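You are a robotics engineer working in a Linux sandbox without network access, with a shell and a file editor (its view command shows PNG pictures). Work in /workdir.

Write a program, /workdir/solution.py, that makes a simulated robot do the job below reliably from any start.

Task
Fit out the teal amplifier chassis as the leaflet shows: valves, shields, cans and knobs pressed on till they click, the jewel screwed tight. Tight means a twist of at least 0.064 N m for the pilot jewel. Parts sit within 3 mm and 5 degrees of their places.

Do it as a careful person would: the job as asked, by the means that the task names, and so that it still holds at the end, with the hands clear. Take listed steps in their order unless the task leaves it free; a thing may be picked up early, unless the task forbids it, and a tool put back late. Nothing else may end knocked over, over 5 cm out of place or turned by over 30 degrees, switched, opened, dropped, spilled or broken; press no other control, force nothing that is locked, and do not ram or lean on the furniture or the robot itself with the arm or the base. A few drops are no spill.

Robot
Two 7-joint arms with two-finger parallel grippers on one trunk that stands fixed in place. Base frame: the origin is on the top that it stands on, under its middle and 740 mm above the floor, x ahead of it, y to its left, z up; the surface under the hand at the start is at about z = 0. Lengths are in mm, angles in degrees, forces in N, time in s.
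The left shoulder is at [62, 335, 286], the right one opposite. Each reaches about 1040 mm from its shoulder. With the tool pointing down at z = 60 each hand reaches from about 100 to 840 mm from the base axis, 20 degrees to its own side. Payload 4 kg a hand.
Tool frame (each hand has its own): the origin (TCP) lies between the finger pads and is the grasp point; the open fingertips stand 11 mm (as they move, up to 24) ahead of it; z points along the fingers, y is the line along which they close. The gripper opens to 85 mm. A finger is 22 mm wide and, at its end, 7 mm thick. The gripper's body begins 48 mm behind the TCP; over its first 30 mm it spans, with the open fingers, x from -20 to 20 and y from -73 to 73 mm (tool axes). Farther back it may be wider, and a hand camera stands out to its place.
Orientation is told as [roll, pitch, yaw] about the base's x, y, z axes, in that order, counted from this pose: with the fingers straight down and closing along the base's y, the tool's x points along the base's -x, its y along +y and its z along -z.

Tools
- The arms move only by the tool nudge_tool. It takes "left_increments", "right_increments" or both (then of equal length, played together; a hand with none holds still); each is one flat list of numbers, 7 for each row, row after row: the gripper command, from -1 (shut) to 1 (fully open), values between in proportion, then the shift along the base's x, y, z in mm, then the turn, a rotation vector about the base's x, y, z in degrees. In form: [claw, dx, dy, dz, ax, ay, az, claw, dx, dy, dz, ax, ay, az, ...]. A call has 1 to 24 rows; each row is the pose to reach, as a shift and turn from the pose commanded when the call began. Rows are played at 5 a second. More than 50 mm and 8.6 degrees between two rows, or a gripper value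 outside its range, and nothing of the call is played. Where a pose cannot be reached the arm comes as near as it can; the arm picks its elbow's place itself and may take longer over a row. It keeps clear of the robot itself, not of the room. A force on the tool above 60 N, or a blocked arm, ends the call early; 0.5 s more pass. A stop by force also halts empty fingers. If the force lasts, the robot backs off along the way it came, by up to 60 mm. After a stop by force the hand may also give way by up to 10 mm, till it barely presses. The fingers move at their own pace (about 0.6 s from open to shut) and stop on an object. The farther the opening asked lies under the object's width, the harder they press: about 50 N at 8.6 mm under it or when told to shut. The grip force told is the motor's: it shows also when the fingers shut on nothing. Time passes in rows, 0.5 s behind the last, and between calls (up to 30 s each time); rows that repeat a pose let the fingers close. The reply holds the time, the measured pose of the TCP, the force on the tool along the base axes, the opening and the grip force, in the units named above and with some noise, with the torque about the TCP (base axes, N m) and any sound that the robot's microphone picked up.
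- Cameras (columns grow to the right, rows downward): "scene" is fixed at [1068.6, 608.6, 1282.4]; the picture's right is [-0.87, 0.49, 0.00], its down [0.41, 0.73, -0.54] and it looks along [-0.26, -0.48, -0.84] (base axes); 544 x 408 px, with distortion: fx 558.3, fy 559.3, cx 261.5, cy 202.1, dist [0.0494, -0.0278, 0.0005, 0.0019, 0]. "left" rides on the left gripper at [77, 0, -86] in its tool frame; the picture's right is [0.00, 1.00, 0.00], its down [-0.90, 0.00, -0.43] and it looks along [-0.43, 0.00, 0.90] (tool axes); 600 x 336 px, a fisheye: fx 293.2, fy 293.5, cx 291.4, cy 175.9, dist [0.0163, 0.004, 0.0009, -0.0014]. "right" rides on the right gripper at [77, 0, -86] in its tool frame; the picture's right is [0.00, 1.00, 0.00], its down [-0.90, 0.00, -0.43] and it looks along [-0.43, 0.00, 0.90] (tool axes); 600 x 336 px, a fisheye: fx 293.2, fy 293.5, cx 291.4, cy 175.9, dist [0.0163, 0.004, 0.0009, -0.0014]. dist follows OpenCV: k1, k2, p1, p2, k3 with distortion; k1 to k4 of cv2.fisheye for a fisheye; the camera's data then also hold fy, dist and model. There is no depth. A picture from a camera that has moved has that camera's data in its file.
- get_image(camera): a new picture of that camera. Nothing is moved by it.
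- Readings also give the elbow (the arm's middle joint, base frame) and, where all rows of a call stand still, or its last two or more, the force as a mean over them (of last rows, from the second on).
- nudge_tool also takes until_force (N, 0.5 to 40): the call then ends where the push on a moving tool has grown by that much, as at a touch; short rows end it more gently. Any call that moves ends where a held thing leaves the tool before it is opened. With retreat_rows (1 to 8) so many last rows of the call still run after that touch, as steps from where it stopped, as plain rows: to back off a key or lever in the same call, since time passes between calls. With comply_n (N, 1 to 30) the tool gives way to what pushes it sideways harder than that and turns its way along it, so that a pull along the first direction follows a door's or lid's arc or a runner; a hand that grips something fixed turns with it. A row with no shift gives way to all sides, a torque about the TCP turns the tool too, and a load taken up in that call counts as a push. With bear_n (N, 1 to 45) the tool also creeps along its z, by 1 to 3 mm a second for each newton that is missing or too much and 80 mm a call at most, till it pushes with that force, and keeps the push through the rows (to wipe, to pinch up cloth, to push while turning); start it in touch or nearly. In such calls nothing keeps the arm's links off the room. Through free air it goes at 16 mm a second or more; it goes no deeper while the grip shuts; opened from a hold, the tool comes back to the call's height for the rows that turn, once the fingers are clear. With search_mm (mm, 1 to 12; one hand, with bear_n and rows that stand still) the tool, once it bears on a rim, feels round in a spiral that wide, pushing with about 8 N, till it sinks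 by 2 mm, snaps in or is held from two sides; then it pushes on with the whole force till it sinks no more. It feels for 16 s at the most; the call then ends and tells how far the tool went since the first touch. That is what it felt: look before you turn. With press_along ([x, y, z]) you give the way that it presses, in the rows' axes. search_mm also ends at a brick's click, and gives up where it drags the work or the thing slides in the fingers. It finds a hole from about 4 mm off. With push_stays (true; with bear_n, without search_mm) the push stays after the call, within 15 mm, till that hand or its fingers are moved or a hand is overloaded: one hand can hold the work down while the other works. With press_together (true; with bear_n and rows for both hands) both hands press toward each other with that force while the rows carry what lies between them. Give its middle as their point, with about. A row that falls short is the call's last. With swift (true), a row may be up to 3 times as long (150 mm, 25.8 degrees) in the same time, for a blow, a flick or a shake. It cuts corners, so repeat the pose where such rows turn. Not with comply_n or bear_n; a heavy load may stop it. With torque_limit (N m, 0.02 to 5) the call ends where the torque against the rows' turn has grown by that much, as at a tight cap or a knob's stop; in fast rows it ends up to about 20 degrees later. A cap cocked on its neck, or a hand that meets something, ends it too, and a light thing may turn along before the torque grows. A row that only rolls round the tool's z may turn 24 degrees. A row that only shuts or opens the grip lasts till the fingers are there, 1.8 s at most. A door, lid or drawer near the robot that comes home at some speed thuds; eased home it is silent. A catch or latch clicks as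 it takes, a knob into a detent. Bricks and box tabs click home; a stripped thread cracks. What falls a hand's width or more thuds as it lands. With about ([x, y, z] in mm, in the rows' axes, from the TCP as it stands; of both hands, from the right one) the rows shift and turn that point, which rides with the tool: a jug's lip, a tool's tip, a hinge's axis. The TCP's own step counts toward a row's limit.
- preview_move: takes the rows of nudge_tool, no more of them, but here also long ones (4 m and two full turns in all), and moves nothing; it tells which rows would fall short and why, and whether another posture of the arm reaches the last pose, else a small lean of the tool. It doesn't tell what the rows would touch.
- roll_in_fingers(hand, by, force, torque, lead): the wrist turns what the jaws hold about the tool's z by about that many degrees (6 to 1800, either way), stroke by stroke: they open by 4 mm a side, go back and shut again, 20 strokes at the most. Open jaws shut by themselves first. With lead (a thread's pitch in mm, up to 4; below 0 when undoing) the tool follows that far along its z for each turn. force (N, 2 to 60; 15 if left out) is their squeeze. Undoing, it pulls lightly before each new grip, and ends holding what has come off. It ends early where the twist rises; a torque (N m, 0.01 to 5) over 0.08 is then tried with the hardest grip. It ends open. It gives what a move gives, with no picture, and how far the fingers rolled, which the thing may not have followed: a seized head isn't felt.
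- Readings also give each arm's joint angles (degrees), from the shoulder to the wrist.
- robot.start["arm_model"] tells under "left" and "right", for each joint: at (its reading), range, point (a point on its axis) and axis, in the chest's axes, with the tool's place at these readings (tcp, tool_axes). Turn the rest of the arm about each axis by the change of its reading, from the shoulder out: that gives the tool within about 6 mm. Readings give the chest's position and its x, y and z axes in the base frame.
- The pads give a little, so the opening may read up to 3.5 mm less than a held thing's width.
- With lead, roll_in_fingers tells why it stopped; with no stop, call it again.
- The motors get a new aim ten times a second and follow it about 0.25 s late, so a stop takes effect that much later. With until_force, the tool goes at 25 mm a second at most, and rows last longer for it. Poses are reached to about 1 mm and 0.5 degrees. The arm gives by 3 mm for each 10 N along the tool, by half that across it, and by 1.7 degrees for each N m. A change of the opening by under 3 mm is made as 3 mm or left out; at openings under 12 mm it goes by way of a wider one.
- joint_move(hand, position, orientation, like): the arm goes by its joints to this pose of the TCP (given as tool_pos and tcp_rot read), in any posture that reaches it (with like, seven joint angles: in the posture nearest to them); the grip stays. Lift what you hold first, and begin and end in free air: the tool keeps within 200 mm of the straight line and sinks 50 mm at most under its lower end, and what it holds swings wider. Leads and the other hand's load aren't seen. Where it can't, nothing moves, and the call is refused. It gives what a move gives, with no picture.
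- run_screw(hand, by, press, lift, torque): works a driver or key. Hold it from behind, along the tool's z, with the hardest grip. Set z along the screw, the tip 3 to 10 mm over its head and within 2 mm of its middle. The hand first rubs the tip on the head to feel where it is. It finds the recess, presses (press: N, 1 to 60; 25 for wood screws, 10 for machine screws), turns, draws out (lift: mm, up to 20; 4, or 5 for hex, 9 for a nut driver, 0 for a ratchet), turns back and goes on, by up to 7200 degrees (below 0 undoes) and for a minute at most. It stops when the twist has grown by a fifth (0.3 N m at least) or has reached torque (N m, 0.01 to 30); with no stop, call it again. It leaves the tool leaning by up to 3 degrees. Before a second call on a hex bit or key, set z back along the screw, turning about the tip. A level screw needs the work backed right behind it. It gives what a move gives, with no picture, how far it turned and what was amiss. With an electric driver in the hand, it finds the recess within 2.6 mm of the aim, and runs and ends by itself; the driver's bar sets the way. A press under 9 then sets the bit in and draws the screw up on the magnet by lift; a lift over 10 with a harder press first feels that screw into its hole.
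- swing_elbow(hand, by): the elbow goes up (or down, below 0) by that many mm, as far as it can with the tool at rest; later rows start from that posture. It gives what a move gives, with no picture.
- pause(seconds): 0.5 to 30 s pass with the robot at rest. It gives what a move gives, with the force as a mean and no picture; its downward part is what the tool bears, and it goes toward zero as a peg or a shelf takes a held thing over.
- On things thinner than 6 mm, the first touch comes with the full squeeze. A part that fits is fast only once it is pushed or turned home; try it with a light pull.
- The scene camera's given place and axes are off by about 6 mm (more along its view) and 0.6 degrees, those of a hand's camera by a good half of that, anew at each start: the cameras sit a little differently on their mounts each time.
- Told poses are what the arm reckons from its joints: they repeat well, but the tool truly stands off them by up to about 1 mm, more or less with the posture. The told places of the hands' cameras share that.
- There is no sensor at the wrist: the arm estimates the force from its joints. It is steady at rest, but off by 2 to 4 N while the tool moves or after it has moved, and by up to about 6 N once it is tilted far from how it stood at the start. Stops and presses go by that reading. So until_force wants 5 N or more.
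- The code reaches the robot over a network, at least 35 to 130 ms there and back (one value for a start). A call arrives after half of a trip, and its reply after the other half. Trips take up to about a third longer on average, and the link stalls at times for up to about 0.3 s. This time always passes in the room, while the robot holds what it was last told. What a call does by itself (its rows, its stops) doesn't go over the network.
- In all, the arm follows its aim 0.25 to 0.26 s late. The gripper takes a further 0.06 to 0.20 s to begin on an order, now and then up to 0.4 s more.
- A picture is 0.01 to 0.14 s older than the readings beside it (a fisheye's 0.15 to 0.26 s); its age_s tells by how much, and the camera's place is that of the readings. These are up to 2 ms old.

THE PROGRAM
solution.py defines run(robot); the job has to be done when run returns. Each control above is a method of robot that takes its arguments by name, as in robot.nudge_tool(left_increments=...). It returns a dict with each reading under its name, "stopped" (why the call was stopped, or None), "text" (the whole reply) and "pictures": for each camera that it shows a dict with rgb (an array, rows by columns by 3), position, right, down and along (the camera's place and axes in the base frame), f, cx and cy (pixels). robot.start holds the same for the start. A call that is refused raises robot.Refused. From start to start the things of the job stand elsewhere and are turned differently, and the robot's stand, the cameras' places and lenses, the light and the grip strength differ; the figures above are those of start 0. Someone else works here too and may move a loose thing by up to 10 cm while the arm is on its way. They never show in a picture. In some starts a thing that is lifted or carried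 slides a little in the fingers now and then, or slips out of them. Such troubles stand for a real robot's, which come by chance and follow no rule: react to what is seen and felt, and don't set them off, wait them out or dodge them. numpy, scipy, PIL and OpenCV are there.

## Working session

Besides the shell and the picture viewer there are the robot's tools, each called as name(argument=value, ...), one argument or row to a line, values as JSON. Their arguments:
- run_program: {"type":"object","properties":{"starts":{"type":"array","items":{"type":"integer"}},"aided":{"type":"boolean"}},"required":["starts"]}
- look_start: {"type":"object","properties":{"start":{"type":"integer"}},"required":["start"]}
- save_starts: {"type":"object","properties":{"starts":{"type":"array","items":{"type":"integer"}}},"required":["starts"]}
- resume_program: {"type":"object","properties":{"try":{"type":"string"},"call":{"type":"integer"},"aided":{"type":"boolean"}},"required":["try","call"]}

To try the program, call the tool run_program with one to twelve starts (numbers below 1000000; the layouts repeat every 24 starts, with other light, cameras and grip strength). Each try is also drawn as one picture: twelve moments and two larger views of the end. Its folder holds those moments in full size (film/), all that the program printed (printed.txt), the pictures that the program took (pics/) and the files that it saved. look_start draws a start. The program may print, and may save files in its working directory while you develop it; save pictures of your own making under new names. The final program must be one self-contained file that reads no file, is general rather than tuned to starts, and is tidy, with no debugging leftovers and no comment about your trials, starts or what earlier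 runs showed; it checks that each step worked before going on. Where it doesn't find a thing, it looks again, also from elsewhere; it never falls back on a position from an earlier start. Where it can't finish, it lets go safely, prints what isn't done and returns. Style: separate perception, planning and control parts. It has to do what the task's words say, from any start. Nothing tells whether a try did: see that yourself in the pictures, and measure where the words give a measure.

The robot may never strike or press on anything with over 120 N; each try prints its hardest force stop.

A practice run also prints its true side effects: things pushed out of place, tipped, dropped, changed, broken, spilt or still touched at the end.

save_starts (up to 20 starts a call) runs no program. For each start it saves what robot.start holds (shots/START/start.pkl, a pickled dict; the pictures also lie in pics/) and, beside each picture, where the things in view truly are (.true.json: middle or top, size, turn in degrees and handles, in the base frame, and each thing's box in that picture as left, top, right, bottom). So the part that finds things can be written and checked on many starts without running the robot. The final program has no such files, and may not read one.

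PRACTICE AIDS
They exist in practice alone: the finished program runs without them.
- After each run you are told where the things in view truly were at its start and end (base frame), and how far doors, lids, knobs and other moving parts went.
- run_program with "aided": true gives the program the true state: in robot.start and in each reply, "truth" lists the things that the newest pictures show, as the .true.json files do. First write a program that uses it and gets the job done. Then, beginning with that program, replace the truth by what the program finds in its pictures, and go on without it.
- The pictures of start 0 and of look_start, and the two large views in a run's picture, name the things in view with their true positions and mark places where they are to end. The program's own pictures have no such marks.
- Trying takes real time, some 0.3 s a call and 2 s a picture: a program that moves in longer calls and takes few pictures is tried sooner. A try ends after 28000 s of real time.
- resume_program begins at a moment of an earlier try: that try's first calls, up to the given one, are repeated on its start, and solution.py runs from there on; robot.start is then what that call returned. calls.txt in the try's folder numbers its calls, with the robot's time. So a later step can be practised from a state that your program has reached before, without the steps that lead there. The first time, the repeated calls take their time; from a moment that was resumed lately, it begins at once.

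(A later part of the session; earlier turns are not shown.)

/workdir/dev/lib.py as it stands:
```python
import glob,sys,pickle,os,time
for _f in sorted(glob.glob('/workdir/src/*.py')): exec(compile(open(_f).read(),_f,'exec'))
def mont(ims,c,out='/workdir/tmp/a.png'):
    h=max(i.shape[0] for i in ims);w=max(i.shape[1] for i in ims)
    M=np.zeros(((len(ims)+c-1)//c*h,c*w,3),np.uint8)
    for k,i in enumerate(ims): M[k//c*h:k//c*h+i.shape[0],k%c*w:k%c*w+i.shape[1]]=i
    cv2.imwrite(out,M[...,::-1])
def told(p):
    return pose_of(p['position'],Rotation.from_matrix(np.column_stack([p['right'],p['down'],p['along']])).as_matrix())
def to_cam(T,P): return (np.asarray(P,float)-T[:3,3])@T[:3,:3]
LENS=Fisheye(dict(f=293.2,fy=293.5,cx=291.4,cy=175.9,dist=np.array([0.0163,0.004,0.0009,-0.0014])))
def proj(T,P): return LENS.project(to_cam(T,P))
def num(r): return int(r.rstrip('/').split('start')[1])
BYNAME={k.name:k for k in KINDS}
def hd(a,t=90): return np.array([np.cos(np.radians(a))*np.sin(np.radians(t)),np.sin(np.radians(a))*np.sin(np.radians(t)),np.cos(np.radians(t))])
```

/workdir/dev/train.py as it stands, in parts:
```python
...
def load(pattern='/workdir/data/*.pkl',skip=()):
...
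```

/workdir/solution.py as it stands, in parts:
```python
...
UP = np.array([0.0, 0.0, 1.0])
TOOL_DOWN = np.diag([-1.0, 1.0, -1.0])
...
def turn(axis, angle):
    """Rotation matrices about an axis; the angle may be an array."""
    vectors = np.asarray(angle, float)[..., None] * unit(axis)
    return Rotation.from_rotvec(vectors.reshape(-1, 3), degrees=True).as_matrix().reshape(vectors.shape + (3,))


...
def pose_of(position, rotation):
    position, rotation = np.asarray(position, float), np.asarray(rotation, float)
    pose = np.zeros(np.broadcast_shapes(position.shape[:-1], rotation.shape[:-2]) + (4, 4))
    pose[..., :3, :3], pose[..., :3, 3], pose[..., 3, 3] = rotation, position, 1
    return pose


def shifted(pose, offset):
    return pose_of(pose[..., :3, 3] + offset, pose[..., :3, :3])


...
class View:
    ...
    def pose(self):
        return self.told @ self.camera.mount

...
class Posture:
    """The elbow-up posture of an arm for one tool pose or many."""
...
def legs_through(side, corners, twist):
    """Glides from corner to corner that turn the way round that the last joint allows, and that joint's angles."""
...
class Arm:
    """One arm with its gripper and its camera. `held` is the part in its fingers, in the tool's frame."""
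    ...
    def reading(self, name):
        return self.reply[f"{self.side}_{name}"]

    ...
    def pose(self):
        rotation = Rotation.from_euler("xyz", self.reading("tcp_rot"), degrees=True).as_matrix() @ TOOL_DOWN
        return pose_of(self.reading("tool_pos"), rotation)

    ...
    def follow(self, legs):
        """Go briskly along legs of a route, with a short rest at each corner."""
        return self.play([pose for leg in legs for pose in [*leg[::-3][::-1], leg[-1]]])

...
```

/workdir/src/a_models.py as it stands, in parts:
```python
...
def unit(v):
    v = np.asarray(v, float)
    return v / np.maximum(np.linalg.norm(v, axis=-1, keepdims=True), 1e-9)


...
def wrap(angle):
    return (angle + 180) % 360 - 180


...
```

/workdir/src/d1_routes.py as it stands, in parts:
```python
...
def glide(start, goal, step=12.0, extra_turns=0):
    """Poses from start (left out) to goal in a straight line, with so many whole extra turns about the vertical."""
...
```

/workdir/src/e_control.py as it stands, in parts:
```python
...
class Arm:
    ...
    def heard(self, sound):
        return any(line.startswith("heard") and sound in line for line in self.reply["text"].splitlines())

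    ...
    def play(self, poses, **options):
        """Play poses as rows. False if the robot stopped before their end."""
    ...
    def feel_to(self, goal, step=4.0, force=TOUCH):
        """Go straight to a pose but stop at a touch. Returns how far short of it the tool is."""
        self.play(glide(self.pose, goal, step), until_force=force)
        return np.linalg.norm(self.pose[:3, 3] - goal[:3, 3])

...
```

```bash
cd /workdir; cat runs/016_start0/printed.txt | cut -c1-220 | head -120
```

```text
[91 t205] chassis [579.6, 23.0] 13.4 7 ['cap', 'cap', 'con', 'con', 'con', 'con', 'pil', 'pow', 'pow', 'rec', 'sma', 'sma', 'sma', 'tes', 'tes', 'tes', 'tes', 'tes', 'tes', 'tes', 'tes', 'val', 'val', 'val']
[100 t238] PICK right rectifier valve [615.0, -442.0, 16.0] err [0.5, -0.9, 0.0] tilt 90/93 sure 3.7 lean 15 grip 90 merit 5.3 -> ('LIE', [560.0, -175.0, 28.0])
[109 t257]   held err [0.3, 0.2, 0.3] tilt 90/93 | seen foot moved [0.5, 0.0, -0.1] 0 ev 67
[112 t265]   held err [0.3, -0.1, 0.5] tilt 90/93 | seen foot moved [-0.3, 0.0, -0.2] 1 ev 59
[125 t291] PICK left rectifier valve [561.0, -166.0, 28.0] err [0.2, 2.3, -0.0] tilt 90/91 sure 3.5 lean 60 grip 30 merit 10.7 -> SEAT
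[133 t306]   held err [0.5, 1.8, 0.0] tilt 90/91 | seen foot moved [0.6, 0.0, 0.9] 0 ev 42
[136 t312]   held err [0.6, 0.7, -0.1] tilt 0/2 | seen foot moved [1.9, -0.0, 3.0] 0 ev 37
[138 t316]   touches 1 [-55.4,66.9,60.3]
[139 t319]   press 28 foot [-55.2, 67.2, 55.0] [2.0, 6.0, 18.0] ['heard: snap']
[149 t341] PICK left power valve [538.0, 384.0, 18.0] err [-0.6, 2.3, 0.5] tilt 90/91 sure 3.4 lean 30 grip 60 merit 10.4 -> SEAT
[157 t359]   held err [-1.0, 0.3, 0.6] tilt 90/91 | seen foot moved [0.8, 0.0, -0.8] 1 ev 35
[161 t368]   held err [0.4, 1.6, -0.1] tilt 0/1 | seen foot moved [0.9, 0.0, 0.5] 1 ev 53
[163 t372]   touches 1 [12.3,67.2,67.3]
[164 t374]   press 28 foot [12.2, 67.1, 62.4] [-1.0, 6.0, 13.0] []
[165 t377]   press 40 foot [12.5, 66.9, 57.7] [-6.0, 14.0, 32.0] ['heard: snap']
[176 t400] PICK right power valve [509.0, -463.0, 19.0] err [-0.7, -1.1, 0.5] tilt 90/93 sure 3.9 lean 45 grip 45 merit 10.5 -> SEAT
[185 t420]   held err [-0.8, -1.0, 0.6] tilt 90/92 | seen foot moved [0.6, -0.0, -0.0] 0 ev 69
[187 t425]   held err [0.4, -0.2, -0.7] tilt 0/2 | seen
[189 t429]   touches 1 [81.0,66.2,67.6]
[190 t431]   press 28 foot [80.4, 67.7, 61.9] [-2.0, -6.0, 12.0] []
[191 t434]   press 40 foot [80.6, 68.2, 57.1] [-8.0, -15.0, 27.0] ['heard: snap']
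[199 t450] PICK right small valve [678.0, 271.0, 22.0] err [-1.2, -1.0, 0.0] tilt 90/90 sure 3.8 lean 45 grip 45 merit 8.2 -> SEAT
small valve: something is in the fingers' way
[203 t460]   RECOVER [('right', "stopped in row 12 (right hand): the force on the tool changed by as much as was asked; the commanded pose now lies on the row's line, as far along as the tool got")]
[211 t472] PICK left small valve [669.0, 237.0, 22.0] err [-1.6, -0.6, -0.0] tilt 90/89 sure 2.9 lean 0 grip 90 merit 5.4 -> ('LIE', [724.0, 291.0, 22.0])
[220 t494]   held err [-0.9, 1.7, 0.3] tilt 90/89 | seen foot moved [2.0, 0.0, 0.3] 0 ev 60
[222 t497]   held err [-0.9, 1.7, -0.7] tilt 90/90 | seen foot moved [0.8, 0.0, 0.2] 0 ev 52
[232 t515] PICK left small valve [726.0, 290.0, 22.0] err [0.0, 0.0, 0.0] tilt 89/89 sure 1.0 lean 29 grip 60 merit 9.3 -> SEAT
[241 t532]   held err [0.6, 0.4, -0.3] tilt 89/89 | seen
[245 t541]   held err [-0.1, 0.3, -0.5] tilt 0/2 | seen
[247 t544]   touches 1 [1.0,3.0,62.8]
[248 t547]   press 28 foot [1.2, 3.1, 57.0] [-5.0, 2.0, 15.0] ['heard: snap']
[257 t565] PICK left small valve [672.0, 194.0, 22.0] err [0.0, 0.0, 0.0] tilt 91/91 sure 1.0 lean 1 grip 90 merit 6.1 -> ('LIE', [694.0, 231.0, 22.0])
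[264 t578]   held err [-0.3, 0.1, 0.4] tilt 91/91 | seen foot moved [1.2, -0.0, 0.1] 0 ev 26
[266 t583]   held err [-1.4, 1.5, 0.6] tilt 90/90 | seen foot moved [1.7, -0.0, 0.2] 0 ev 23
[278 t609] PICK right small valve [695.0, 228.0, 22.0] err [-0.8, -1.2, 0.0] tilt 90/91 sure 3.7 lean 45 grip 45 merit 8.6 -> SEAT
[285 t621]   held err [-0.7, -0.1, -0.3] tilt 90/91 | seen foot moved [0.2, 0.0, 0.3] 0 ev 34
[288 t628]   held err [0.5, 0.3, 1.0] tilt 0/1 | seen foot moved [0.5, 0.0, 0.6] 0 ev 19
[296 t641]   touches 4 [63.0,2.8,65.1] [61.6,0.6,66.0] [62.6,3.0,65.0] [62.8,2.2,64.9]
[297 t644]   press 28 foot [62.9, 2.9, 58.7] [-4.0, -8.0, 13.0] ['heard: snap']
[307 t666] PICK left small valve [463.0, 369.0, 10.0] err [0.0, 0.0, 0.0] tilt 90/90 sure 1.0 lean 30 grip 60 merit 4.1 -> ('UP', [709.0, 261.0, 40.0])
[315 t681]   held err [-0.6, 0.1, -0.5] tilt 90/90 | seen
[318 t688]   held err [-0.7, 0.5, 0.2] tilt 0/0 | seen foot moved [2.2, 0.0, -0.6] 0 ev 58
[328 t705] PICK left small valve [710.0, 260.0, 40.0] err [0.0, 0.0, 0.0] tilt 0/0 sure 1.0 lean 15 grip 15 merit 12.6 -> SEAT
[335 t716]   held err [0.0, 1.6, -0.1] tilt 0/1 | seen
[339 t728]   held err [-0.1, 0.5, 0.8] tilt 0/1 | seen
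[347 t740]   touches 4 [124.9,3.2,65.2] [124.0,2.5,66.1] [123.6,0.3,65.4] [125.1,3.0,64.7]
[348 t743]   press 28 foot [124.9, 3.1, 57.9] [-0.0, 3.0, 15.0] ['heard: snap']
[358 t765] PICK left valve shield [618.0, 274.0, 25.0] err [0.0, 0.0, 0.0] tilt 90/90 sure 1.0 lean 30 grip 60 merit 9.7 -> SEAT
[366 t782]   held err [-1.1, -0.3, 0.7] tilt 90/90 | seen
[369 t789]   held err [-0.5, 0.9, -0.8] tilt 0/0 | seen
[371 t793]   touches 1 [-0.3,2.3,63.9]
[372 t796]   press 28 foot [1.0, 1.9, 63.7] [-8.0, 2.0, 23.0] []
[373 t799]   press 40 foot [4.3, 2.8, 55.5] [-13.0, 2.0, 35.0] []
[375 t801]   touches 1 [4.0,2.6,55.6]
[376 t804]   press 28 foot [4.1, 2.8, 55.6] [-7.0, 2.0, 34.0] []
[377 t806]   press 40 foot [4.5, 2.9, 55.5] [-17.0, 1.0, 56.0] []
[379 t809]   touches 1 [4.2,2.9,55.5]
[380 t812]   press 28 foot [5.2, 3.0, 55.1] [-9.0, 1.0, 24.0] []
[381 t814]   press 40 foot [5.6, 3.0, 55.0] [-21.0, 4.0, 50.0] []
valve shield: the part did not click
[382 t816]   RECOVER []
[384 t818]   held err [-0.6, 1.1, -12.3] tilt 0/7 | seen
[396 t843] PICK right valve shield [631.0, -133.0, 43.0] err [-0.7, -0.5, -0.0] tilt 0/0 sure 2.2 lean 15 grip 15 merit 13.8 -> SEAT
[405 t861]   held err [0.0, 0.5, 0.4] tilt 0/0 | seen
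[408 t868]   held err [0.6, 0.2, -0.4] tilt 0/0 | seen
[412 t875]   touches 2 [-0.1,1.5,65.1] [1.8,2.7,58.4]
[413 t878]   press 28 foot [2.0, 2.8, 58.4] [-2.0, -2.0, 3.0] []
[414 t882]   press 40 foot [1.8, 2.8, 56.8] [-16.0, -11.0, 34.0] ['heard: snap']
[423 t899] PICK right valve shield [450.0, -269.0, 25.0] err [-0.5, -0.9, 0.5] tilt 90/90 sure 1.8 lean 30 grip 60 merit 6.5 -> SEAT
[431 t916]   held err [-0.4, -0.8, 0.7] tilt 90/90 | seen foot moved [-0.3, 0.0, -0.2] 1 ev 68
[434 t923]   held err [-0.4, -0.3, 1.6] tilt 0/0 | seen
[436 t928]   touches 1 [62.8,2.1,59.5]
[437 t930]   press 28 foot [63.5, 3.2, 58.0] [-8.0, -10.0, 23.0] ['heard: snap']
[450 t965] PICK left valve shield [624.0, 328.0, 25.0] err [0.0, 0.0, 0.0] tilt 90/90 sure 1.0 lean 30 grip 60 merit 6.3 -> ('UP', [664.0, 216.0, 43.0])
[458 t983]   held err [-1.0, 0.5, 0.2] tilt 90/90 | seen
[461 t990]   held err [-0.4, 1.0, -1.0] tilt 0/0 | seen foot moved [1.3, -0.0, -0.7] 0 ev 51
[471 t1006] PICK left valve shield [666.0, 215.0, 43.0] err [0.6, -0.0, 0.0] tilt 0/0 sure 3.1 lean 15 grip 15 merit 12.7 -> SEAT
[480 t1024]   held err [0.2, -0.1, 0.6] tilt 0/0 | seen
[482 t1027]   held err [1.1, 0.3, 0.5] tilt 0/0 | seen
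[486 t1034]   touches 2 [124.2,2.2,65.0] [124.9,2.6,58.4]
[487 t1038]   press 28 foot [125.7, 2.6, 57.1] [-10.0, 6.0, 25.0] ['heard: snap']
[497 t1058] PICK right capacitor can [688.0, -451.0, 16.0] err [-0.7, 0.5, -0.3] tilt 90/91 sure 3.8 lean 30 grip 60 merit 10.1 -> SEAT
[505 t1073]   held err [0.7, -0.2, 0.3] tilt 90/91 | seen foot moved [-0.5, 0.0, -0.3] 0 ev 68
[508 t1081]   held err [-0.1, 0.7, 0.3] tilt 0/1 | seen foot moved [-0.4, 0.0, -0.3] 0 ev 35
[510 t1085]   touches 1 [-139.0,-2.9,59.8]
[511 t1087]   press 28 foot [-138.5, -2.2, 59.5] [-3.0, -8.0, 27.0] []
[512 t1090]   press 40 foot [-138.2, -1.5, 57.7] [-7.0, -19.0, 54.0] ['heard: snap']
[521 t1108] PICK right capacitor can [567.0, -335.0, 28.0] err [0.2, -0.2, -0.2] tilt 90/91 sure 3.6 lean 33 grip 60 merit 5.8 -> SEAT
[529 t1124]   held err [-0.1, 0.2, 0.3] tilt 90/91 | seen foot moved [-0.9, -0.0, -0.6] 0 ev 40
[531 t1130]   held err [-0.1, 0.6, 1.1] tilt 0/1 | seen
[533 t1133]   touches 1 [-70.6,-3.4,60.4]
[534 t1136]   press 28 foot [-70.6, -3.3, 60.0] [-5.0, -13.0, 30.0] []
[535 t1138]   press 40 foot [-70.4, -2.2, 49.2] [-7.0, -18.0, 40.0] ['heard: snap']
[546 t1162] PICK right pilot jewel [615.0, -262.0, 23.0]  sure 3.5 lean 0 grip 0 merit 12.6 -> SEAT
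[554 t1181]   held  | seen foot moved [0.1, 0.0, 0.2] 0 ev 28
[556 t1185]   held  | seen foot moved [0.0, -0.0, 0.2] 0 ev 25
[562 t1194]   touches 3 [-140.2,-65.6,68.1] [-139.9,-67.6,68.0] [-138.9,-63.9,62.3]
[563 t1236]   roll [459.3, -71.6, 127.9] ['fingers rolled: 100.0'] the force on the tool changed by as much as was asked; the commanded pose is now the measured one
[564 t1239]   roll [458.9, -71.0, 129.9] ['fingers rolled: 0.0'] the jaws are shut, and hold nothing
[565 t1241]   roll [458.9, -71.0, 129.9] ['fingers rolled: 0.0'] the jaws are shut, and hold nothing
[566 t1243]   roll [458.9, -71.0, 129.9] ['fingers rolled: 0.0'] the jaws are shut, and hold nothing
[567 t1245]   roll [458.9, -71.0, 129.9] ['fingers rolled: 0.0'] the jaws are shut, and hold nothing
[568 t1247]   roll [458.9, -71.0, 129.9] ['fingers rolled: 0.0'] the jaws are shut, and hold nothing
[569 t1249]   roll [458.9, -71.0, 129.9] ['fingers rolled: 0.0'] the jaws are shut, and hold nothing
[570 t1251]   roll [458.9, -71.0, 129.9] ['fingers rolled: 0.0'] the jaws are shut, and hold nothing
[571 t1253]   roll [458.9, -71.0, 129.9] ['fingers rolled: 0.0'] the jaws are shut, and hold nothing
[572 t1255]   roll [458.9, -71.0, 129.9] ['fingers rolled: 0.0'] the jaws are shut, and hold nothing
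[573 t1258]   roll [458.9, -71.0, 129.9] ['fingers rolled: 0.0'] the jaws are shut, and hold nothing
[574 t1260]   roll [458.9, -71.0, 129.9] ['fingers rolled: 0.0'] the jaws are shut, and hold nothing
pilot jewel: the jewel did not come tight
[574 t1260]   RECOVER [('right', 'the jaws are shut, and hold nothing')]
pilot jewel: no part is at hand
[627 t1363]   RECOVER []
[635 t1383] PICK right pilot jewel [461.0, -70.0, 73.0]  sure 3.1 lean 3 grip 15 merit 13.5 -> SEAT
[643 t1401]   held  | seen foot moved [0.2, -0.0, 0.8] 0 ev 26
[648 t1409]   held  | seen foot moved [0.3, 0.0, 0.6] 1 ev 18
[666 t1433]   touches 9 [-142.2,-67.9,68.7] [-141.5,-69.3,68.8] [-142.7,-67.1,69.0] .. [-142.1,-67.6,69.5] [-142.5,-66.9,69.5] [-142.1,-67.1,69.8] [-142.1,-67.0,70.0]
[667 t1448]   roll [458.7, -66.8, 106.6] ['fingers rolled: 17.0'] the grip shut on nothing
[668 t1449]   roll [458.7, -66.8, 106.7] ['fingers rolled: 0.0'] the grip shut on nothing
```

```bash
cd /workdir/dev; python3 lg.py 016 162 166 t | cut -c1-420; echo; python3 lg.py 016 288 297 | cut -c1-330; python3 lg.py 016 561 563 t | cut -c1-500; cat ../runs/016_start0/calls.txt | sed -n '160,166p' | cut -c1-200
```

```text
162 l touch_down t370 [580.6, 104.9, 128.0] [0, 60, 75] rows 3 miss [0.6, -0.1, 0.2] 0.2 model [589, -56, 81, 136] J [-9, 60, -10, 74, -49, 77, 132] F [0, -2, -1] w 35.6  
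    ["left joints allow a turn about the tool's z of: [110.0, -320.0]"]
163 l touch_down t372 [580.3, 106.2, 122.1] [1, 60, 76] rows 9 miss [0.3, 1.2, 11.3] 0.4 model [590, -57, 80, 137] J [-9, 61, -10, 74, -49, 77, 132] F [1, -2, 0] w 35.6 {'until_force': 8.0} stopped in row 5 (left hand): the force on the tool changed by as much as was asked; the commanded pose now lies on the row's line, as far along as th
    ["left joints allow a turn about the tool's z of: [110.0, -320.0]", "stopped in row 5 (left hand): the force on the tool changed by as much as was asked; the commanded pose now lies on the row's line, as far along as the tool got"]
164 l press_on t374 [580.4, 106.0, 117.2] [1, 60, 76] rows 9 miss [0.7, 2.2, 8.2] 0.2 model [590, -57, 80, 137] J [-9, 62, -10, 73, -49, 77, 133] F [-1, 6, 13] w 35.6 {'until_force': 28} 
    ["left joints allow a turn about the tool's z of: [110.0, -320.0]"]
165 l press_on t377 [580.7, 106.5, 112.3] [0, 61, 75] rows 11 miss [1.2, 3.6, 10.5] 0.6 model [591, -57, 80, 137] J [-9, 62, -10, 73, -49, 77, 133] F [-6, 14, 32] w 35.6 {'until_force': 40} 
    ["left joints allow a turn about the tool's z of: [110.0, -320.0]", 'heard: snap']
166 l let_go t378 [580.7, 106.8, 112.3] [1, 61, 75] rows 2 miss [0.0, 0.3, 0.0] 0.1 model [593, -57, 81, 137] J [-9, 62, -11, 73, -49, 77, 133] F [0, -1, 0] w 59.2  
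    ["left joints allow a turn about the tool's z of: [110.0, -320.0]"]

288 r PIC line_up>check_held
289 r touch_down t630 [644.7, 22.5, 107.0] [0, -45, 105] rows 3 miss [0.7, 0.2, 0.4] 0.1 model [657, 47, 72, 68] J [4, 66, -23, 53, -26, 66, -77] F [-2, -3, -1] w 20.0  
290 r touch_down t632 [644.8, 23.2, 102.6] [0, -45, 105] rows 7 miss [0.8, 0.9, 9.0] 0.2 model [657, 48, 71, 68] J [4, 66, -23, 53, -26, 66, -77] F [-2, -1, 1] w 20.0 {'until_force': 8.0} stopped in row 7 (right hand): the force on the tool changed by as much as was asked; the commanded pose now lies on the row's line, as far al
291 r touch_down t633 [643.4, 20.6, 106.2] [0, -44, 105] rows 3 miss [-0.9, -0.7, -0.4] 0.5 model [657, 47, 72, 68] J [4, 66, -22, 54, -26, 66, -77] F [0, -2, 0] w 20.0  
292 r touch_down t635 [644.0, 20.8, 103.5] [0, -45, 105] rows 7 miss [-0.3, -0.5, 9.9] 0.2 model [657, 48, 71, 67] J [4, 66, -22, 53, -27, 66, -77] F [-1, -4, 1] w 20.0 {'until_force': 8.0} stopped in row 6 (right hand): the force on the tool changed by as much as was asked; the commanded pose now lies on the row's line, as far 
293 r touch_down t636 [643.6, 23.2, 106.4] [0, -45, 105] rows 3 miss [-0.1, -0.2, -0.2] 0.2 model [657, 47, 72, 69] J [4, 66, -22, 53, -27, 66, -77] F [-1, -2, 0] w 20.0  
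294 r touch_down t638 [644.4, 23.4, 102.5] [0, -45, 105] rows 7 miss [0.7, -0.0, 8.9] 0.2 model [657, 48, 71, 68] J [4, 66, -22, 53, -27, 66, -77] F [0, -2, 3] w 20.0 {'until_force': 8.0} stopped in row 6 (right hand): the force on the tool changed by as much as was asked; the commanded pose now lies on the row's line, as far al
295 r touch_down t639 [644.3, 22.0, 106.3] [0, -44, 106] rows 3 miss [-0.8, -0.1, -0.3] 0.5 model [658, 47, 72, 69] J [4, 66, -22, 53, -26, 66, -77] F [0, -2, 0] w 20.0  
296 r touch_down t641 [644.6, 22.5, 102.4] [0, -45, 105] rows 7 miss [-0.5, 0.4, 8.8] 0.4 model [658, 48, 72, 68] J [4, 66, -22, 53, -27, 66, -76] F [-2, -2, 1] w 20.0 {'until_force': 8.0} stopped in row 7 (right hand): the force on the tool changed by as much as was asked; the commanded pose now lies on the row's line, as far a
297 r press_on t644 [644.7, 23.2, 96.1] [0, -45, 105] rows 10 miss [0.8, -2.1, 8.3] 0.3 model [655, 48, 71, 67] J [4, 67, -22, 53, -27, 66, -76] F [-4, -8, 13] w 20.0 {'until_force': 28} 
561 r touch_down t1192 [458.4, -72.7, 99.7] [0, -1, 105] rows 3 miss [0.0, -0.1, -0.0] 0.3 model [490, 0, 46, 108] J [49, 37, 26, 99, -21, 49, -88] F [0, -2, 2] w 22.4  
    ["right joints allow a turn about the tool's z of: [120.0, -340.0]"]
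562 r touch_down t1194 [459.2, -71.5, 90.0] [0, -1, 105] rows 8 miss [0.8, 1.1, 4.8] 0.4 model [487, 0, 44, 108] J [49, 38, 25, 99, -22, 47, -88] F [2, 1, 2] w 22.4 {'until_force': 8.0} stopped in row 8 (right hand): the force on the tool changed by as much as was asked; the commanded pose now lies on the row's line, as far along as t
    ["right joints allow a turn about the tool's z of: [120.0, -340.0]", "stopped in row 8 (right hand): the force on the tool changed by as much as was asked; the commanded pose now lies on the row's line, as far along as the tool got"]
563 r screw_on t1236 [459.3, -71.6, 127.9] [0, 1, -174]  J [35, 33, 3, 97, -2, 49, -24] F [0, -2, 3] w 85.2 {'hand': 'right', 'by': 180, 'force': 20, 'torque': 0.08, 'lead': 1.25} the force on the tool changed by as much as was asked; the commanded pose is now the measured one
    ['stopped: the force on the tool changed by as much as was asked; the commanded pose is now the measured one', 'fingers rolled: 100.0', 'strokes: 2']
160 368.5 s swing_elbow
161 368.5 s get_image
162 369.8 s nudge_tool
163 371.5 s nudge_tool
164 373.8 s nudge_tool
165 376.6 s nudge_tool
166 378.4 s nudge_tool
```

```bash
cd /workdir; cp solution.py tmp/solution_dev016.py; cat > tmp/x1.py <<'EOF'
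def run(robot):
    a=Arm(robot,'right');R=lambda v,n=1:np.round(v,n).tolist()
    a.opening=0
    G=pose_of((470,-150,60),turn([0,1,0],-40)@turn(UP,180-60)@TOOL_DOWN)
    G=pose_of((400,-130,60),turn(UP,100)@turn([0,1,0],-45)@TOOL_DOWN)
    print(Posture('right',G).ease)
    a.follow(legs_through('right',[a.pose,shifted(G,UP*200),G],a.twist)[0])
    def nud(rows,**k):
        a.reply=robot.nudge_tool(right_increments=[v for r in rows for v in [-1,*r,0,0,0]],**k)
    P0=a.pose[:3,3];c=np.zeros(3);rng=np.random.default_rng(0)
    print('start',R(P0-G[:3,3]))
    for i in range(14):
        d=rng.normal(0,1.2,3) if i%4<3 else np.zeros(3);c+=d;nud([d]*(1 if i<7 else 4));print(R(d),'cum err',R(a.pose[:3,3]-P0-c),R(a.reading('force'),0))
    nud([(0,0,-3*k) for k in range(1,24)],until_force=8);P1=a.pose[:3,3];print('touch',R(P1),a.reading('force'))
    for i in range(9):
        nud([(0,0,-2)]*2 if i not in (4,5) else [(0,0,0)]*2);print(i,R(a.pose[:3,3]-P1),a.reading('force'),a.reply['stopped'])
    nud([(0,0,10),(0,0,30),(0,0,30)]);print(R(a.pose[:3,3]-P1),a.reading('force'))
EOF
cat build.py; python3 build.py tmp/x1.py
```

```text
"""build.py [extra files...]: concatenates src/*.py (and dev extras) into solution.py; -o other target"""
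import sys,glob
args=sys.argv[1:];out='/workdir/solution.py'
if '-o' in args: i=args.index('-o');out=args[i+1];del args[i:i+2]
open(out,'w').write(''.join(open(f).read() for f in sorted(glob.glob('/workdir/src/*.py')))+''.join('\n'+open(f).read() for f in args))
```

run_program(
  starts=[0],
)

```text
start 0: the program ran to its end; ended at 39 s after 27 calls; force stops 0; side effects: none; picture: runs/017_start0/film.png
truly, at the start (base frame, mm): valve amplifier chassis middle [580.0, 24.0, 62.0], turned 13.0 degrees; small valve middle [463.0, 369.0, 10.0], turned 87.0 degrees; small valve middle [671.0, 194.0, 22.0], turned 172.0 degrees; small valve middle [679.0, 272.0, 22.0], turned 97.0 degrees; valve shield middle [618.0, 274.0, 25.0], turned 146.0 degrees; valve shield middle [624.0, 328.0, 25.0], turned -59.0 degrees; valve shield middle [450.0, -268.0, 25.0], turned 153.0 degrees; power valve middle [510.0, -462.0, 18.0], turned 136.0 degrees; power valve middle [539.0, 382.0, 18.0], turned 92.0 degrees; rectifier valve middle [614.0, -441.0, 16.0], turned -83.0 degrees; capacitor can middle [567.0, -335.0, 28.0], turned -75.0 degrees; capacitor can middle [689.0, -451.0, 16.0], turned -179.0 degrees; control knob middle [749.0, -433.0, 16.0], turned -127.0 degrees; control knob middle [727.0, -292.0, 22.0], turned -12.0 degrees; control knob middle [497.0, 266.0, 22.0], turned 31.0 degrees; control knob middle [691.0, 371.0, 12.0], turned -179.0 degrees
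truly, at the end (base frame, mm): valve amplifier chassis middle [580.0, 24.0, 62.0], turned 13.0 degrees; small valve middle [463.0, 369.0, 10.0], turned 87.0 degrees; small valve middle [671.0, 194.0, 22.0], turned 172.0 degrees; small valve middle [679.0, 272.0, 22.0], turned 97.0 degrees; valve shield middle [618.0, 274.0, 25.0], turned 146.0 degrees; valve shield middle [624.0, 328.0, 25.0], turned -59.0 degrees; valve shield middle [450.0, -268.0, 25.0], turned 153.0 degrees; power valve middle [510.0, -462.0, 18.0], turned 136.0 degrees; power valve middle [539.0, 382.0, 18.0], turned 92.0 degrees; rectifier valve middle [614.0, -441.0, 16.0], turned -83.0 degrees; capacitor can middle [567.0, -335.0, 28.0], turned -75.0 degrees; capacitor can middle [689.0, -451.0, 16.0], turned -179.0 degrees; control knob middle [749.0, -433.0, 16.0], turned -127.0 degrees; control knob middle [727.0, -292.0, 22.0], turned -12.0 degrees; control knob middle [497.0, 266.0, 22.0], turned 31.0 degrees; control knob middle [691.0, 371.0, 12.0], turned -179.0 degrees
25.759527220030236
start [-0.7, -0.2, 0.5]
[0.2, -0.2, 0.8] cum err [0.7, -0.0, -0.3] [-0.0, -2.0, 0.0]
[0.1, -0.6, 0.4] cum err [0.4, 0.3, 0.2] [-2.0, -2.0, 0.0]
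[1.6, 1.1, -0.8] cum err [0.6, -0.2, 0.1] [-2.0, -2.0, 1.0]
[0.0, 0.0, 0.0] cum err [0.4, -0.3, 0.1] [-2.0, -2.0, 1.0]
[-1.5, -0.7, 0.0] cum err [0.7, 0.0, -0.2] [-0.0, -2.0, -0.0]
[-2.8, -0.3, -1.5] cum err [0.9, 0.5, 0.2] [0.0, -2.0, 0.0]
[-0.9, -0.7, -0.4] cum err [1.2, -0.1, 0.3] [-1.0, -2.0, 0.0]
[0.0, 0.0, 0.0] cum err [1.3, 0.0, 0.3] [-0.0, -2.0, 1.0]
[0.5, 1.3, -0.2] cum err [0.4, 0.4, -0.2] [1.0, -3.0, -0.0]
[1.6, -0.8, 0.4] cum err [0.2, 0.1, 0.3] [-0.0, -2.0, 1.0]
[1.1, 0.1, -0.9] cum err [0.6, 0.6, 0.1] [-3.0, -4.0, 1.0]
[0.0, 0.0, 0.0] cum err [0.6, 0.6, 0.1] [-3.0, -4.0, 1.0]
[-1.1, -0.5, 0.3] cum err [1.2, 0.0, -0.3] [-0.0, -4.0, 2.0]
[-1.2, -0.3, -0.2] cum err [0.7, -0.0, -0.2] [-0.0, -1.0, 0.0]
touch [397.9, -132.1, 25.1] [-1.0, -1.8, 1.1]
0 [-0.3, 0.1, -0.1] [-1.5, -2.2, 5.4] None
1 [-0.3, 0.1, -0.1] [-1.5, -3.0, 10.4] None
2 [-0.3, 0.0, -0.2] [-2.0, -3.7, 15.4] None
3 [-0.3, 0.0, -0.2] [-2.0, -4.5, 20.2] None
4 [-0.3, 0.0, -0.2] [-2.0, -4.5, 20.3] None
5 [-0.3, 0.0, -0.2] [-2.0, -4.5, 20.3] None
6 [-0.3, -0.1, -0.2] [-2.1, -5.4, 25.2] None
7 [-0.3, -0.1, -0.3] [-2.2, -6.1, 30.1] None
8 [-0.2, -0.2, -0.3] [-2.4, -6.8, 34.9] None
[-1.1, 0.6, 15.8] [-1.3, -0.9, -0.6]
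```

```bash
cd /workdir; cat > tmp/x2.py <<'EOF'
import pickle,os
def run(robot):
    side,call,zrim=eval(open('/workdir/tmp/x2.cfg').read())
    D=pickle.load(open('/workdir/runs/016_start0/log.pkl','rb'))['log'];e=D[call-1]['r']
    a=Arm(robot,side);a.opening=0;R=lambda v,n=1:np.round(v,n).tolist()
    C=pose_of(e[side+'_tool_pos'],Rotation.from_euler('xyz',e[side+'_tcp_rot'],degrees=True).as_matrix()@TOOL_DOWN);C[2,3]+=zrim
    def peck(x,y):
        P=shifted(C,[x,y,0]);a.play([*glide(a.pose,shifted(a.pose,UP*(C[2,3]+3-a.pose[2,3]))),*[shifted(P,UP*3)]*2]);a.feel_to(shifted(P,-12*UP),2.0);return a.pose[:3,3]-C[:3,3]
    out=[peck(x,y) for x,y in [(x,0) for x in np.arange(-2.4,2.5,.4)]+[(0,y) for y in np.arange(-2.4,2.5,.4)]]
    print(' '.join(str(R(o)).replace(' ','') for o in out))
    for x,y in [(2.2,0),(0,2.2),(-1.6,0),(0,-1.6),(1.2,0),(0,1.2),(0,0)]:
        o=peck(x,y);F0=np.array(a.reading('force'));s=f'{R(o)}:';n=0
        for k in range(12):
            a.reply=robot.nudge_tool(**{side+'_increments':[-1,0,0,-2,0,0,0]*2});n+=2
            s+=f" {a.pose[2,3]-C[2,3]:.1f}@{a.reading('force')[2]:.0f}"+'S'*a.heard('snap')
            if a.heard('snap') or a.reading('force')[2]>(24 if x or y else 45): break
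        print(s,R(a.pose[:2,3]-C[:2,3]),R(a.reading('force'),0))
        if a.heard('snap'): break
        a.reply=robot.nudge_tool(**{side+'_increments':[-1,0,0,n+3,0,0,0]*2})
EOF
python3 build.py tmp/x2.py; echo "('left',347,0.3)" > tmp/x2.cfg
```

```text
(no output)
```

resume_program(
  try="016_start0",
  call=340,
)

```text
start 0: the program ran to its end; ended at 829 s after 75 calls; force stops 0; side effects: va small0 is still touched; picture: runs/018_start0/film.png
truly, at the start (base frame, mm): valve amplifier chassis middle [580.0, 24.0, 62.0], turned 13.0 degrees; small valve middle [463.0, 369.0, 10.0], turned 87.0 degrees; small valve middle [671.0, 194.0, 22.0], turned 172.0 degrees; small valve middle [679.0, 272.0, 22.0], turned 97.0 degrees; valve shield middle [618.0, 274.0, 25.0], turned 146.0 degrees; valve shield middle [624.0, 328.0, 25.0], turned -59.0 degrees; valve shield middle [450.0, -268.0, 25.0], turned 153.0 degrees; power valve middle [510.0, -462.0, 18.0], turned 136.0 degrees; power valve middle [539.0, 382.0, 18.0], turned 92.0 degrees; rectifier valve middle [614.0, -441.0, 16.0], turned -83.0 degrees; capacitor can middle [567.0, -335.0, 28.0], turned -75.0 degrees; capacitor can middle [689.0, -451.0, 16.0], turned -179.0 degrees; control knob middle [749.0, -433.0, 16.0], turned -127.0 degrees; control knob middle [727.0, -292.0, 22.0], turned -12.0 degrees; control knob middle [497.0, 266.0, 22.0], turned 31.0 degrees; control knob middle [691.0, 371.0, 12.0], turned -179.0 degrees
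truly, at the end (base frame, mm): valve amplifier chassis middle [580.0, 24.0, 62.0], turned 13.0 degrees; small valve middle [700.0, 54.0, 86.0], turned -102.0 degrees; small valve middle [640.0, 40.0, 86.0], turned -9.0 degrees; small valve middle [580.0, 26.0, 86.0], turned 0.0 degrees; valve shield middle [619.0, 274.0, 25.0], turned 146.0 degrees; valve shield middle [624.0, 328.0, 25.0], turned -59.0 degrees; valve shield middle [450.0, -268.0, 25.0], turned 153.0 degrees; power valve middle [643.0, 107.0, 105.0], turned -98.0 degrees; power valve middle [577.0, 91.0, 105.0], turned 17.0 degrees; rectifier valve middle [510.0, 75.0, 98.0], turned 94.0 degrees; capacitor can middle [567.0, -335.0, 28.0], turned -75.0 degrees; capacitor can middle [689.0, -451.0, 16.0], turned -179.0 degrees; control knob middle [749.0, -433.0, 16.0], turned -125.0 degrees; control knob middle [727.0, -292.0, 22.0], turned -12.0 degrees; control knob middle [497.0, 266.0, 22.0], turned 31.0 degrees; control knob middle [691.0, 371.0, 12.0], turned -179.0 degrees
[-0.5,0.4,0.2] [-3.1,-0.3,0.6] [-0.7,0.3,-0.2] [-0.2,0.3,0.4] [-0.4,0.2,0.0] [-0.7,0.0,1.1] [-1.6,0.1,0.1] [-0.2,0.2,-0.4] [0.1,0.1,1.6] [2.4,-1.1,0.3] [0.3,-0.2,0.5] [3.7,0.0,0.2] [2.7,0.7,0.3] [-0.6,-2.8,0.3] [0.5,-2.3,0.4] [0.0,0.2,-0.5] [0.6,-1.3,1.3] [-0.4,-0.1,-0.6] [0.0,0.1,-0.4] [-0.4,0.0,1.0] [-0.1,0.0,-0.9] [0.0,0.0,-0.2] [0.7,1.8,-0.3] [-0.2,0.2,0.8] [-0.2,3.0,0.1] [-0.1,0.1,-0.6]
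[3.3, 0.9, 0.0]: 0.0@3 0.0@5 0.0@8 0.0@10 -0.2@13 0.1@15 0.1@17 0.0@20 0.0@22 0.0@24 [5.0, 0.4] [-4.0, 2.0, 24.0]
[-0.3, 0.4, -0.4]: -0.5@5 -0.9@6 -1.2@10 -1.8@11 -2.0@13 -3.5@14 -3.9@16 -7.1@15S [0.1, 0.2] [-5.0, -1.0, 15.0]
```

```bash
cd /workdir; cat > tmp/x2.py <<'EOF'
import pickle,os
def run(robot):
    side,call,zrim,pts=eval(open('/workdir/tmp/x2.cfg').read())
    D=pickle.load(open('/workdir/runs/016_start0/log.pkl','rb'))['log'];e=D[call-1]['r']
    a=Arm(robot,side);a.opening=0;R=lambda v,n=1:np.round(v,n).tolist()
    C=pose_of(e[side+'_tool_pos'],Rotation.from_euler('xyz',e[side+'_tcp_rot'],degrees=True).as_matrix()@TOOL_DOWN);C[2,3]+=zrim
    def nud(d,n=2): a.reply=robot.nudge_tool(**{side+'_increments':[-1,*d,0,0,0]*n})
    for x,y in pts:
        P=shifted(C,[x,y,0]);a.play([*glide(a.pose,shifted(P,UP*4))]+[shifted(P,UP*4)]);o0=a.pose[:3,3]-C[:3,3];F0=np.array(a.reading('force'));a.feel_to(shifted(P,-12*UP),2.0)
        o=a.pose[:3,3]-C[:3,3];s=f'{R(o0[:2])}>{R(o)}:';n=0
        for k in range(22):
            F=(a.reading('force')-F0)*(1-UP);rel=unit(F)*max(np.linalg.norm(F)-2,0)*0.25
            nud(rel-2.5*UP);n+=2.5;z=a.pose[2,3]-C[2,3]
            s+=f" {z:.1f}@{a.reading('force')[2]:.0f}"+'S'*a.heard('snap')
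            if a.heard('snap') or a.reading('force')[2]>(20 if z>-3 or (x,y)!=pts[-1] else 50) or z<-4 and (x,y)!=pts[-1]: break
        print(s,R(a.pose[:2,3]-C[:2,3]),R(a.reading('force')-F0,0))
        if a.heard('snap'): break
        nud(UP*(a.reading('force')[2]*.4+C[2,3]+5-a.pose[2,3]))
EOF
python3 build.py tmp/x2.py; echo "('left',371,1.1,[(-2.5,0),(0,-2.5),(-1.5,0),(0,0),(0,1),(1,0),(2,0),(3,1),(1,2),(1,3),(1,1)])" > tmp/x2.cfg
```

```text
(no output)
```

resume_program(
  try="016_start0",
  call=370,
)

```text
start 0: the program ran to its end; ended at 885 s after 83 calls; force stops 0; side effects: va shield0 is still touched; picture: runs/019_start0/film.png
truly, at the start (base frame, mm): valve amplifier chassis middle [580.0, 24.0, 62.0], turned 13.0 degrees; small valve middle [463.0, 369.0, 10.0], turned 87.0 degrees; small valve middle [671.0, 194.0, 22.0], turned 172.0 degrees; small valve middle [679.0, 272.0, 22.0], turned 97.0 degrees; valve shield middle [618.0, 274.0, 25.0], turned 146.0 degrees; valve shield middle [624.0, 328.0, 25.0], turned -59.0 degrees; valve shield middle [450.0, -268.0, 25.0], turned 153.0 degrees; power valve middle [510.0, -462.0, 18.0], turned 136.0 degrees; power valve middle [539.0, 382.0, 18.0], turned 92.0 degrees; rectifier valve middle [614.0, -441.0, 16.0], turned -83.0 degrees; capacitor can middle [567.0, -335.0, 28.0], turned -75.0 degrees; capacitor can middle [689.0, -451.0, 16.0], turned -179.0 degrees; control knob middle [749.0, -433.0, 16.0], turned -127.0 degrees; control knob middle [727.0, -292.0, 22.0], turned -12.0 degrees; control knob middle [497.0, 266.0, 22.0], turned 31.0 degrees; control knob middle [691.0, 371.0, 12.0], turned -179.0 degrees
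truly, at the end (base frame, mm): valve amplifier chassis middle [580.0, 24.0, 62.0], turned 13.0 degrees; small valve middle [700.0, 54.0, 86.0], turned -102.0 degrees; small valve middle [640.0, 40.0, 86.0], turned -9.0 degrees; small valve middle [580.0, 26.0, 86.0], turned 0.0 degrees; valve shield middle [580.0, 26.0, 88.0], turned -167.0 degrees; valve shield middle [624.0, 328.0, 25.0], turned -59.0 degrees; valve shield middle [450.0, -268.0, 25.0], turned 153.0 degrees; power valve middle [643.0, 107.0, 105.0], turned -98.0 degrees; power valve middle [577.0, 90.0, 105.0], turned 17.0 degrees; rectifier valve middle [510.0, 74.0, 98.0], turned 94.0 degrees; capacitor can middle [567.0, -335.0, 28.0], turned -75.0 degrees; capacitor can middle [689.0, -451.0, 16.0], turned -179.0 degrees; control knob middle [749.0, -433.0, 16.0], turned -125.0 degrees; control knob middle [727.0, -292.0, 22.0], turned -12.0 degrees; control knob middle [497.0, 266.0, 22.0], turned 31.0 degrees; control knob middle [691.0, 371.0, 12.0], turned -179.0 degrees
[-1.6, 0.9]>[-1.5, 1.2, -1.2]: -1.1@6 -1.3@10 -1.4@14 -1.6@18 -1.8@20 [-2.1, 0.8] [-4.0, 2.0, 19.0]
[-1.5, 0.0]>[-0.9, -0.3, -1.3]: -1.3@6 -1.4@10 -1.5@14 -1.6@18 -1.7@21 [-1.2, -0.7] [-3.0, -1.0, 20.0]
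[-2.0, 0.6]>[-1.6, -0.1, -1.5]: -1.4@6 -1.5@9 -1.6@13 -1.7@18 -1.8@20 [-1.9, -0.3] [-3.0, 1.0, 21.0]
[-1.6, -0.3]>[-0.9, -0.5, -1.4]: -1.5@7 -1.6@11 -1.6@15 -1.7@18 -1.8@21 [-1.3, -0.8] [-4.0, 0.0, 20.0]
[-1.5, -0.7]>[-0.9, 0.5, -1.5]: -1.6@8 -1.7@11 -1.8@14 -2.0@19 -2.5@21 [-1.5, 0.2] [-4.0, 0.0, 19.0]
[1.2, -0.1]>[0.9, -0.4, -1.1]: -1.1@4 -1.1@10 -1.2@13 -1.3@18 -1.6@20 -1.9@24 [1.7, -0.4] [-3.0, 1.0, 23.0]
[1.7, -0.5]>[1.4, -0.6, -1.5]: -1.6@7 -1.7@10 -1.8@13 -1.9@18 -2.0@22 [1.2, -1.0] [-4.0, 1.0, 21.0]
[2.8, 0.8]>[2.6, 1.0, -1.8]: -1.8@5 -1.8@10 -1.9@13 -2.0@18 -2.1@21 [2.6, 0.8] [-4.0, 1.0, 20.0]
[1.4, 1.6]>[0.7, 1.9, -8.0]: -8.2@7 [0.5, 1.8] [1.0, 0.0, 6.0]
[1.3, 2.4]>[0.9, 2.0, -8.5]: -8.6@12 [1.0, 1.9] [-2.0, -1.0, 10.0]
[0.7, 0.9]>[1.3, 1.3, -8.5]: -8.6@13 -8.7@16 -8.8@21 -8.9@24 -9.0@28 -9.1@31 -9.5@34 -11.5@36S [0.7, 1.4] [-5.0, 2.0, 34.0]
```

```bash
cd /workdir; cat runs/016_start0/printed.txt | cut -c1-200 | sed -n '121,400p' | grep -v "roll \[" | head -60
```

```text
pilot jewel: the jewel did not come tight
[678 t1470]   RECOVER [('right', 'the jaws are shut, and hold nothing')]
[687 t1491] PICK right control knob [727.0, -293.0, 22.0] err [-0.1, -1.0, -0.0] tilt 0/0 sure 3.6 lean 0 grip 0 merit 12.7 -> SEAT
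[695 t1506]   held err [0.0, -1.4, 0.3] tilt 0/0 | seen
[698 t1512]   held err [0.9, 0.3, 0.1] tilt 0/0 | seen
[736 t1569]   touches 19 [-49.7,-62.1,71.9] [-49.6,-62.2,71.8] [-50.8,-62.0,71.7] .. [-47.8,-59.9,71.6] [-49.3,-64.3,71.5] [-50.9,-59.8,71.4] [-51.7,-63.9,70.7]
[737 t1572]   press 28 foot [-51.4, -64.1, 70.2] [1.0, -0.0, 1.0] []
[738 t1576]   press 40 foot [-50.6, -64.1, 69.7] [-9.0, -8.0, 35.0] []
[740 t1578]   touches 1 [-51.1,-64.6,61.6]
[741 t1581]   press 28 foot [-51.1, -64.4, 61.3] [-3.0, -4.0, 4.0] []
[742 t1584]   press 40 foot [-51.0, -64.5, 59.1] [-15.0, -11.0, 37.0] ['heard: snap']
[752 t1612] PICK left control knob [498.0, 266.0, 22.0] err [0.0, 0.0, 0.0] tilt 0/0 sure 1.0 lean 0 grip 0 merit 9.0 -> ('UP', [634.0, 201.0, 22.0])
[760 t1628]   held err [-0.7, 0.2, 0.5] tilt 0/0 | seen foot moved [0.4, -0.0, 1.3] 0 ev 34
[762 t1632]   held err [0.6, 1.5, -0.0] tilt 0/0 | seen foot moved [0.2, 0.0, 0.8] 0 ev 19
[774 t1656] PICK left control knob [633.0, 199.0, 22.0] err [0.0, 0.0, 0.0] tilt 0/0 sure 1.0 lean 0 grip 0 merit 9.0 -> ('UP', [634.0, 201.0, 22.0])
[781 t1666]   held err [-0.4, 0.8, -0.9] tilt 0/0 | seen
[784 t1674]   held err [-1.0, 0.7, -0.7] tilt 0/0 | seen
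[797 t1699] PICK left control knob [635.0, 199.0, 22.0] err [0.0, 0.0, 0.0] tilt 0/0 sure 1.0 lean 0 grip 0 merit 9.0 -> ('UP', [634.0, 201.0, 22.0])
[804 t1710]   held err [0.1, 1.1, -0.2] tilt 0/0 | seen
[807 t1717]   held err [-0.6, 1.2, -0.1] tilt 0/0 | seen
[820 t1743] PICK left control knob [635.0, 200.0, 22.0] err [0.0, 0.0, 0.0] tilt 0/0 sure 1.0 lean 0 grip 0 merit 9.0 -> ('UP', [634.0, 201.0, 22.0])
[827 t1754]   held err [-1.2, 1.0, -0.9] tilt 0/0 | seen foot moved [0.8, -0.0, 3.0] 1 ev 38
[830 t1761]   held err [0.7, 1.6, -3.7] tilt 0/1 | seen foot moved [-0.0, -0.0, 0.1] 0 ev 22
[843 t1786] PICK left control knob [633.0, 199.0, 22.0] err [0.0, 0.0, 0.0] tilt 0/0 sure 1.0 lean 0 grip 0 merit 9.0 -> ('UP', [634.0, 201.0, 22.0])
[850 t1797]   held err [-0.7, 1.2, -0.1] tilt 0/0 | seen
[852 t1799]   held err [-0.2, 1.0, 0.5] tilt 0/0 | seen
[863 t1819] PICK left control knob [635.0, 200.0, 22.0] err [-0.0, 0.8, -0.0] tilt 0/0 sure 3.6 lean 0 grip 0 merit 9.0 -> ('UP', [634.0, 201.0, 22.0])
[871 t1833]   held err [0.8, 1.5, 0.5] tilt 0/0 | seen foot moved [-0.2, 0.0, -0.6] 0 ev 16
[874 t1840]   held err [-1.0, 0.6, -0.2] tilt 0/0 | seen
[885 t1859] PICK left control knob [636.0, 201.0, 22.0] err [0.5, 0.5, -0.0] tilt 0/0 sure 3.6 lean 0 grip 0 merit 9.0 -> ('UP', [634.0, 201.0, 22.0])
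[893 t1873]   held err [0.5, 1.4, -0.0] tilt 0/0 | seen
[895 t1875]   held err [0.1, 1.3, 0.5] tilt 0/0 | seen
[906 t1896] PICK left control knob [634.0, 199.0, 22.0] err [0.0, 0.0, 0.0] tilt 0/0 sure 1.0 lean 15 grip 15 merit 12.4 -> SEAT
[913 t1907]   held err [-0.6, 0.8, 0.3] tilt 0/0 | seen
[915 t1911]   held err [-0.3, 1.3, -0.5] tilt 0/0 | seen
[931 t1936]   touches 8 [73.9,-62.0,71.7] [72.7,-62.7,72.0] [75.0,-62.0,71.7] [73.7,-63.1,71.8] [73.7,-60.4,71.9] [74.6,-63.2,71.7] [74.7,-61.6,71.7] [71.6,-63.1,70.9]
[932 t1939]   press 28 foot [74.9, -62.9, 69.0] [-6.0, 4.0, 19.0] []
[933 t1943]   press 40 foot [74.9, -62.9, 66.8] [-20.0, 10.0, 43.0] []
[935 t1946]   touches 1 [74.9,-62.9,66.7]
[936 t1948]   press 28 foot [75.1, -63.0, 66.8] [-12.0, 7.0, 24.0] []
[937 t1952]   press 40 foot [75.2, -63.1, 66.6] [-27.0, 14.0, 52.0] []
[939 t1954]   touches 1 [75.2,-63.4,66.5]
[940 t1958]   press 28 foot [75.1, -63.5, 66.5] [-13.0, 7.0, 26.0] []
[941 t1961]   press 40 foot [75.2, -63.6, 66.4] [-27.0, 14.0, 52.0] []
control knob: the part did not click
[942 t1962]   RECOVER []
control knob: the part slipped out
[957 t2015]   RECOVER []
[964 t2028] PICK right control knob [749.0, -435.0, 15.0] err [0.1, -0.9, -1.4] tilt 33/37 sure 3.1 lean 8 grip 30 merit 12.6 -> SEAT
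[971 t2040]   held err [0.2, -1.9, -1.8] tilt 33/37 | seen foot moved [0.3, -0.0, 0.4] 0 ev 43
control knob: the arm fell short
[976 t2054]   RECOVER []
[979 t2058]   held err [5.6, 9.7, -4.7] tilt 0/92 | seen
[990 t2080] PICK right control knob [664.0, -24.0, 71.0] err [0.0, 0.0, 0.0] tilt 0/0 sure 1.0 lean 15 grip 15 merit 12.5 -> SEAT
[999 t2097]   held err [0.0, 0.3, -0.1] tilt 0/1 | seen
[1001 t2101]   held err [-0.4, 0.2, -0.1] tilt 0/1 | seen
[1059 t2195]   touches 29 [137.0,-62.0,71.7] [136.1,-61.5,71.5] [134.9,-61.4,71.7] .. [138.5,-59.7,71.5] [138.0,-64.1,71.6] [134.2,-60.1,71.4] [134.0,-64.5,61.0]
[1060 t2198]   press 28 foot [134.1, -64.6, 60.5] [-16.0, -10.0, 28.0] []
[1061 t2202]   press 40 foot [134.1, -64.7, 59.7] [-1.0, -3.0, 5.0] ['heard: snap']
Not fitted: pilot jewel, control knob, control knob
```

```bash
cd /workdir; cat > tmp/x3.py <<'EOF'
def run(robot):
    side='right';a=Arm(robot,side);a.opening=0;R=lambda v,n=1:np.round(v,n).tolist()
    def nud(rows,**k): a.reply=robot.nudge_tool(**{side+'_increments':[float(v) for r in rows for v in r]},**k)
    g=lambda w:2*w/85-1
    def st(): return f"{R(a.pose[:3,3])} y{a.reading('tcp_rot')[2]:.0f} F{R(a.reading('force'),0)} T{a.reading('ft_torque')} w{a.reading('width')} g{a.reading('gripper_force')}"+(' STOP' if a.reply['stopped'] else '')+str([l for l in a.reply['text'].splitlines() if l.startswith('heard')] or '')
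    def back(to):
        nud([[g(31),0,0,0,0,0,0]]*2);d=wrap(to-a.reading('tcp_rot')[2]);n=int(abs(d)//20+1);nud([[g(31),0,0,0,0,0,d*(k+1)/n] for k in range(n)]+[[g(31),0,0,0,0,0,d]]);nud([[g(19),0,0,0,0,0,d*0]]*2)
    for i in range(14):
        back(150)
        if i in(0,3): print('grip',st())
        nud([[g(19),0,0,-1.5*(i==0)-.35*k/12,0,0,-7.5*k] for k in range(1,13)],torque_limit=0.05);print(i,st())
        if a.reply['stopped']:
            print(a.reply['stopped']);break
    for j in range(16):
        if a.reading('tcp_rot')[2]<55: back(150);print('grip',st())
        nud([[g(19),0,0,0,0,0,-6]]*3);print(f"y{a.reading('tcp_rot')[2]:.0f} T{a.reading('ft_torque')[2]}",end=' ')
        if a.heard('crack'): print('CRACK');break
    print(st())
EOF
python3 build.py tmp/x3.py
```

```text
(no output)
```

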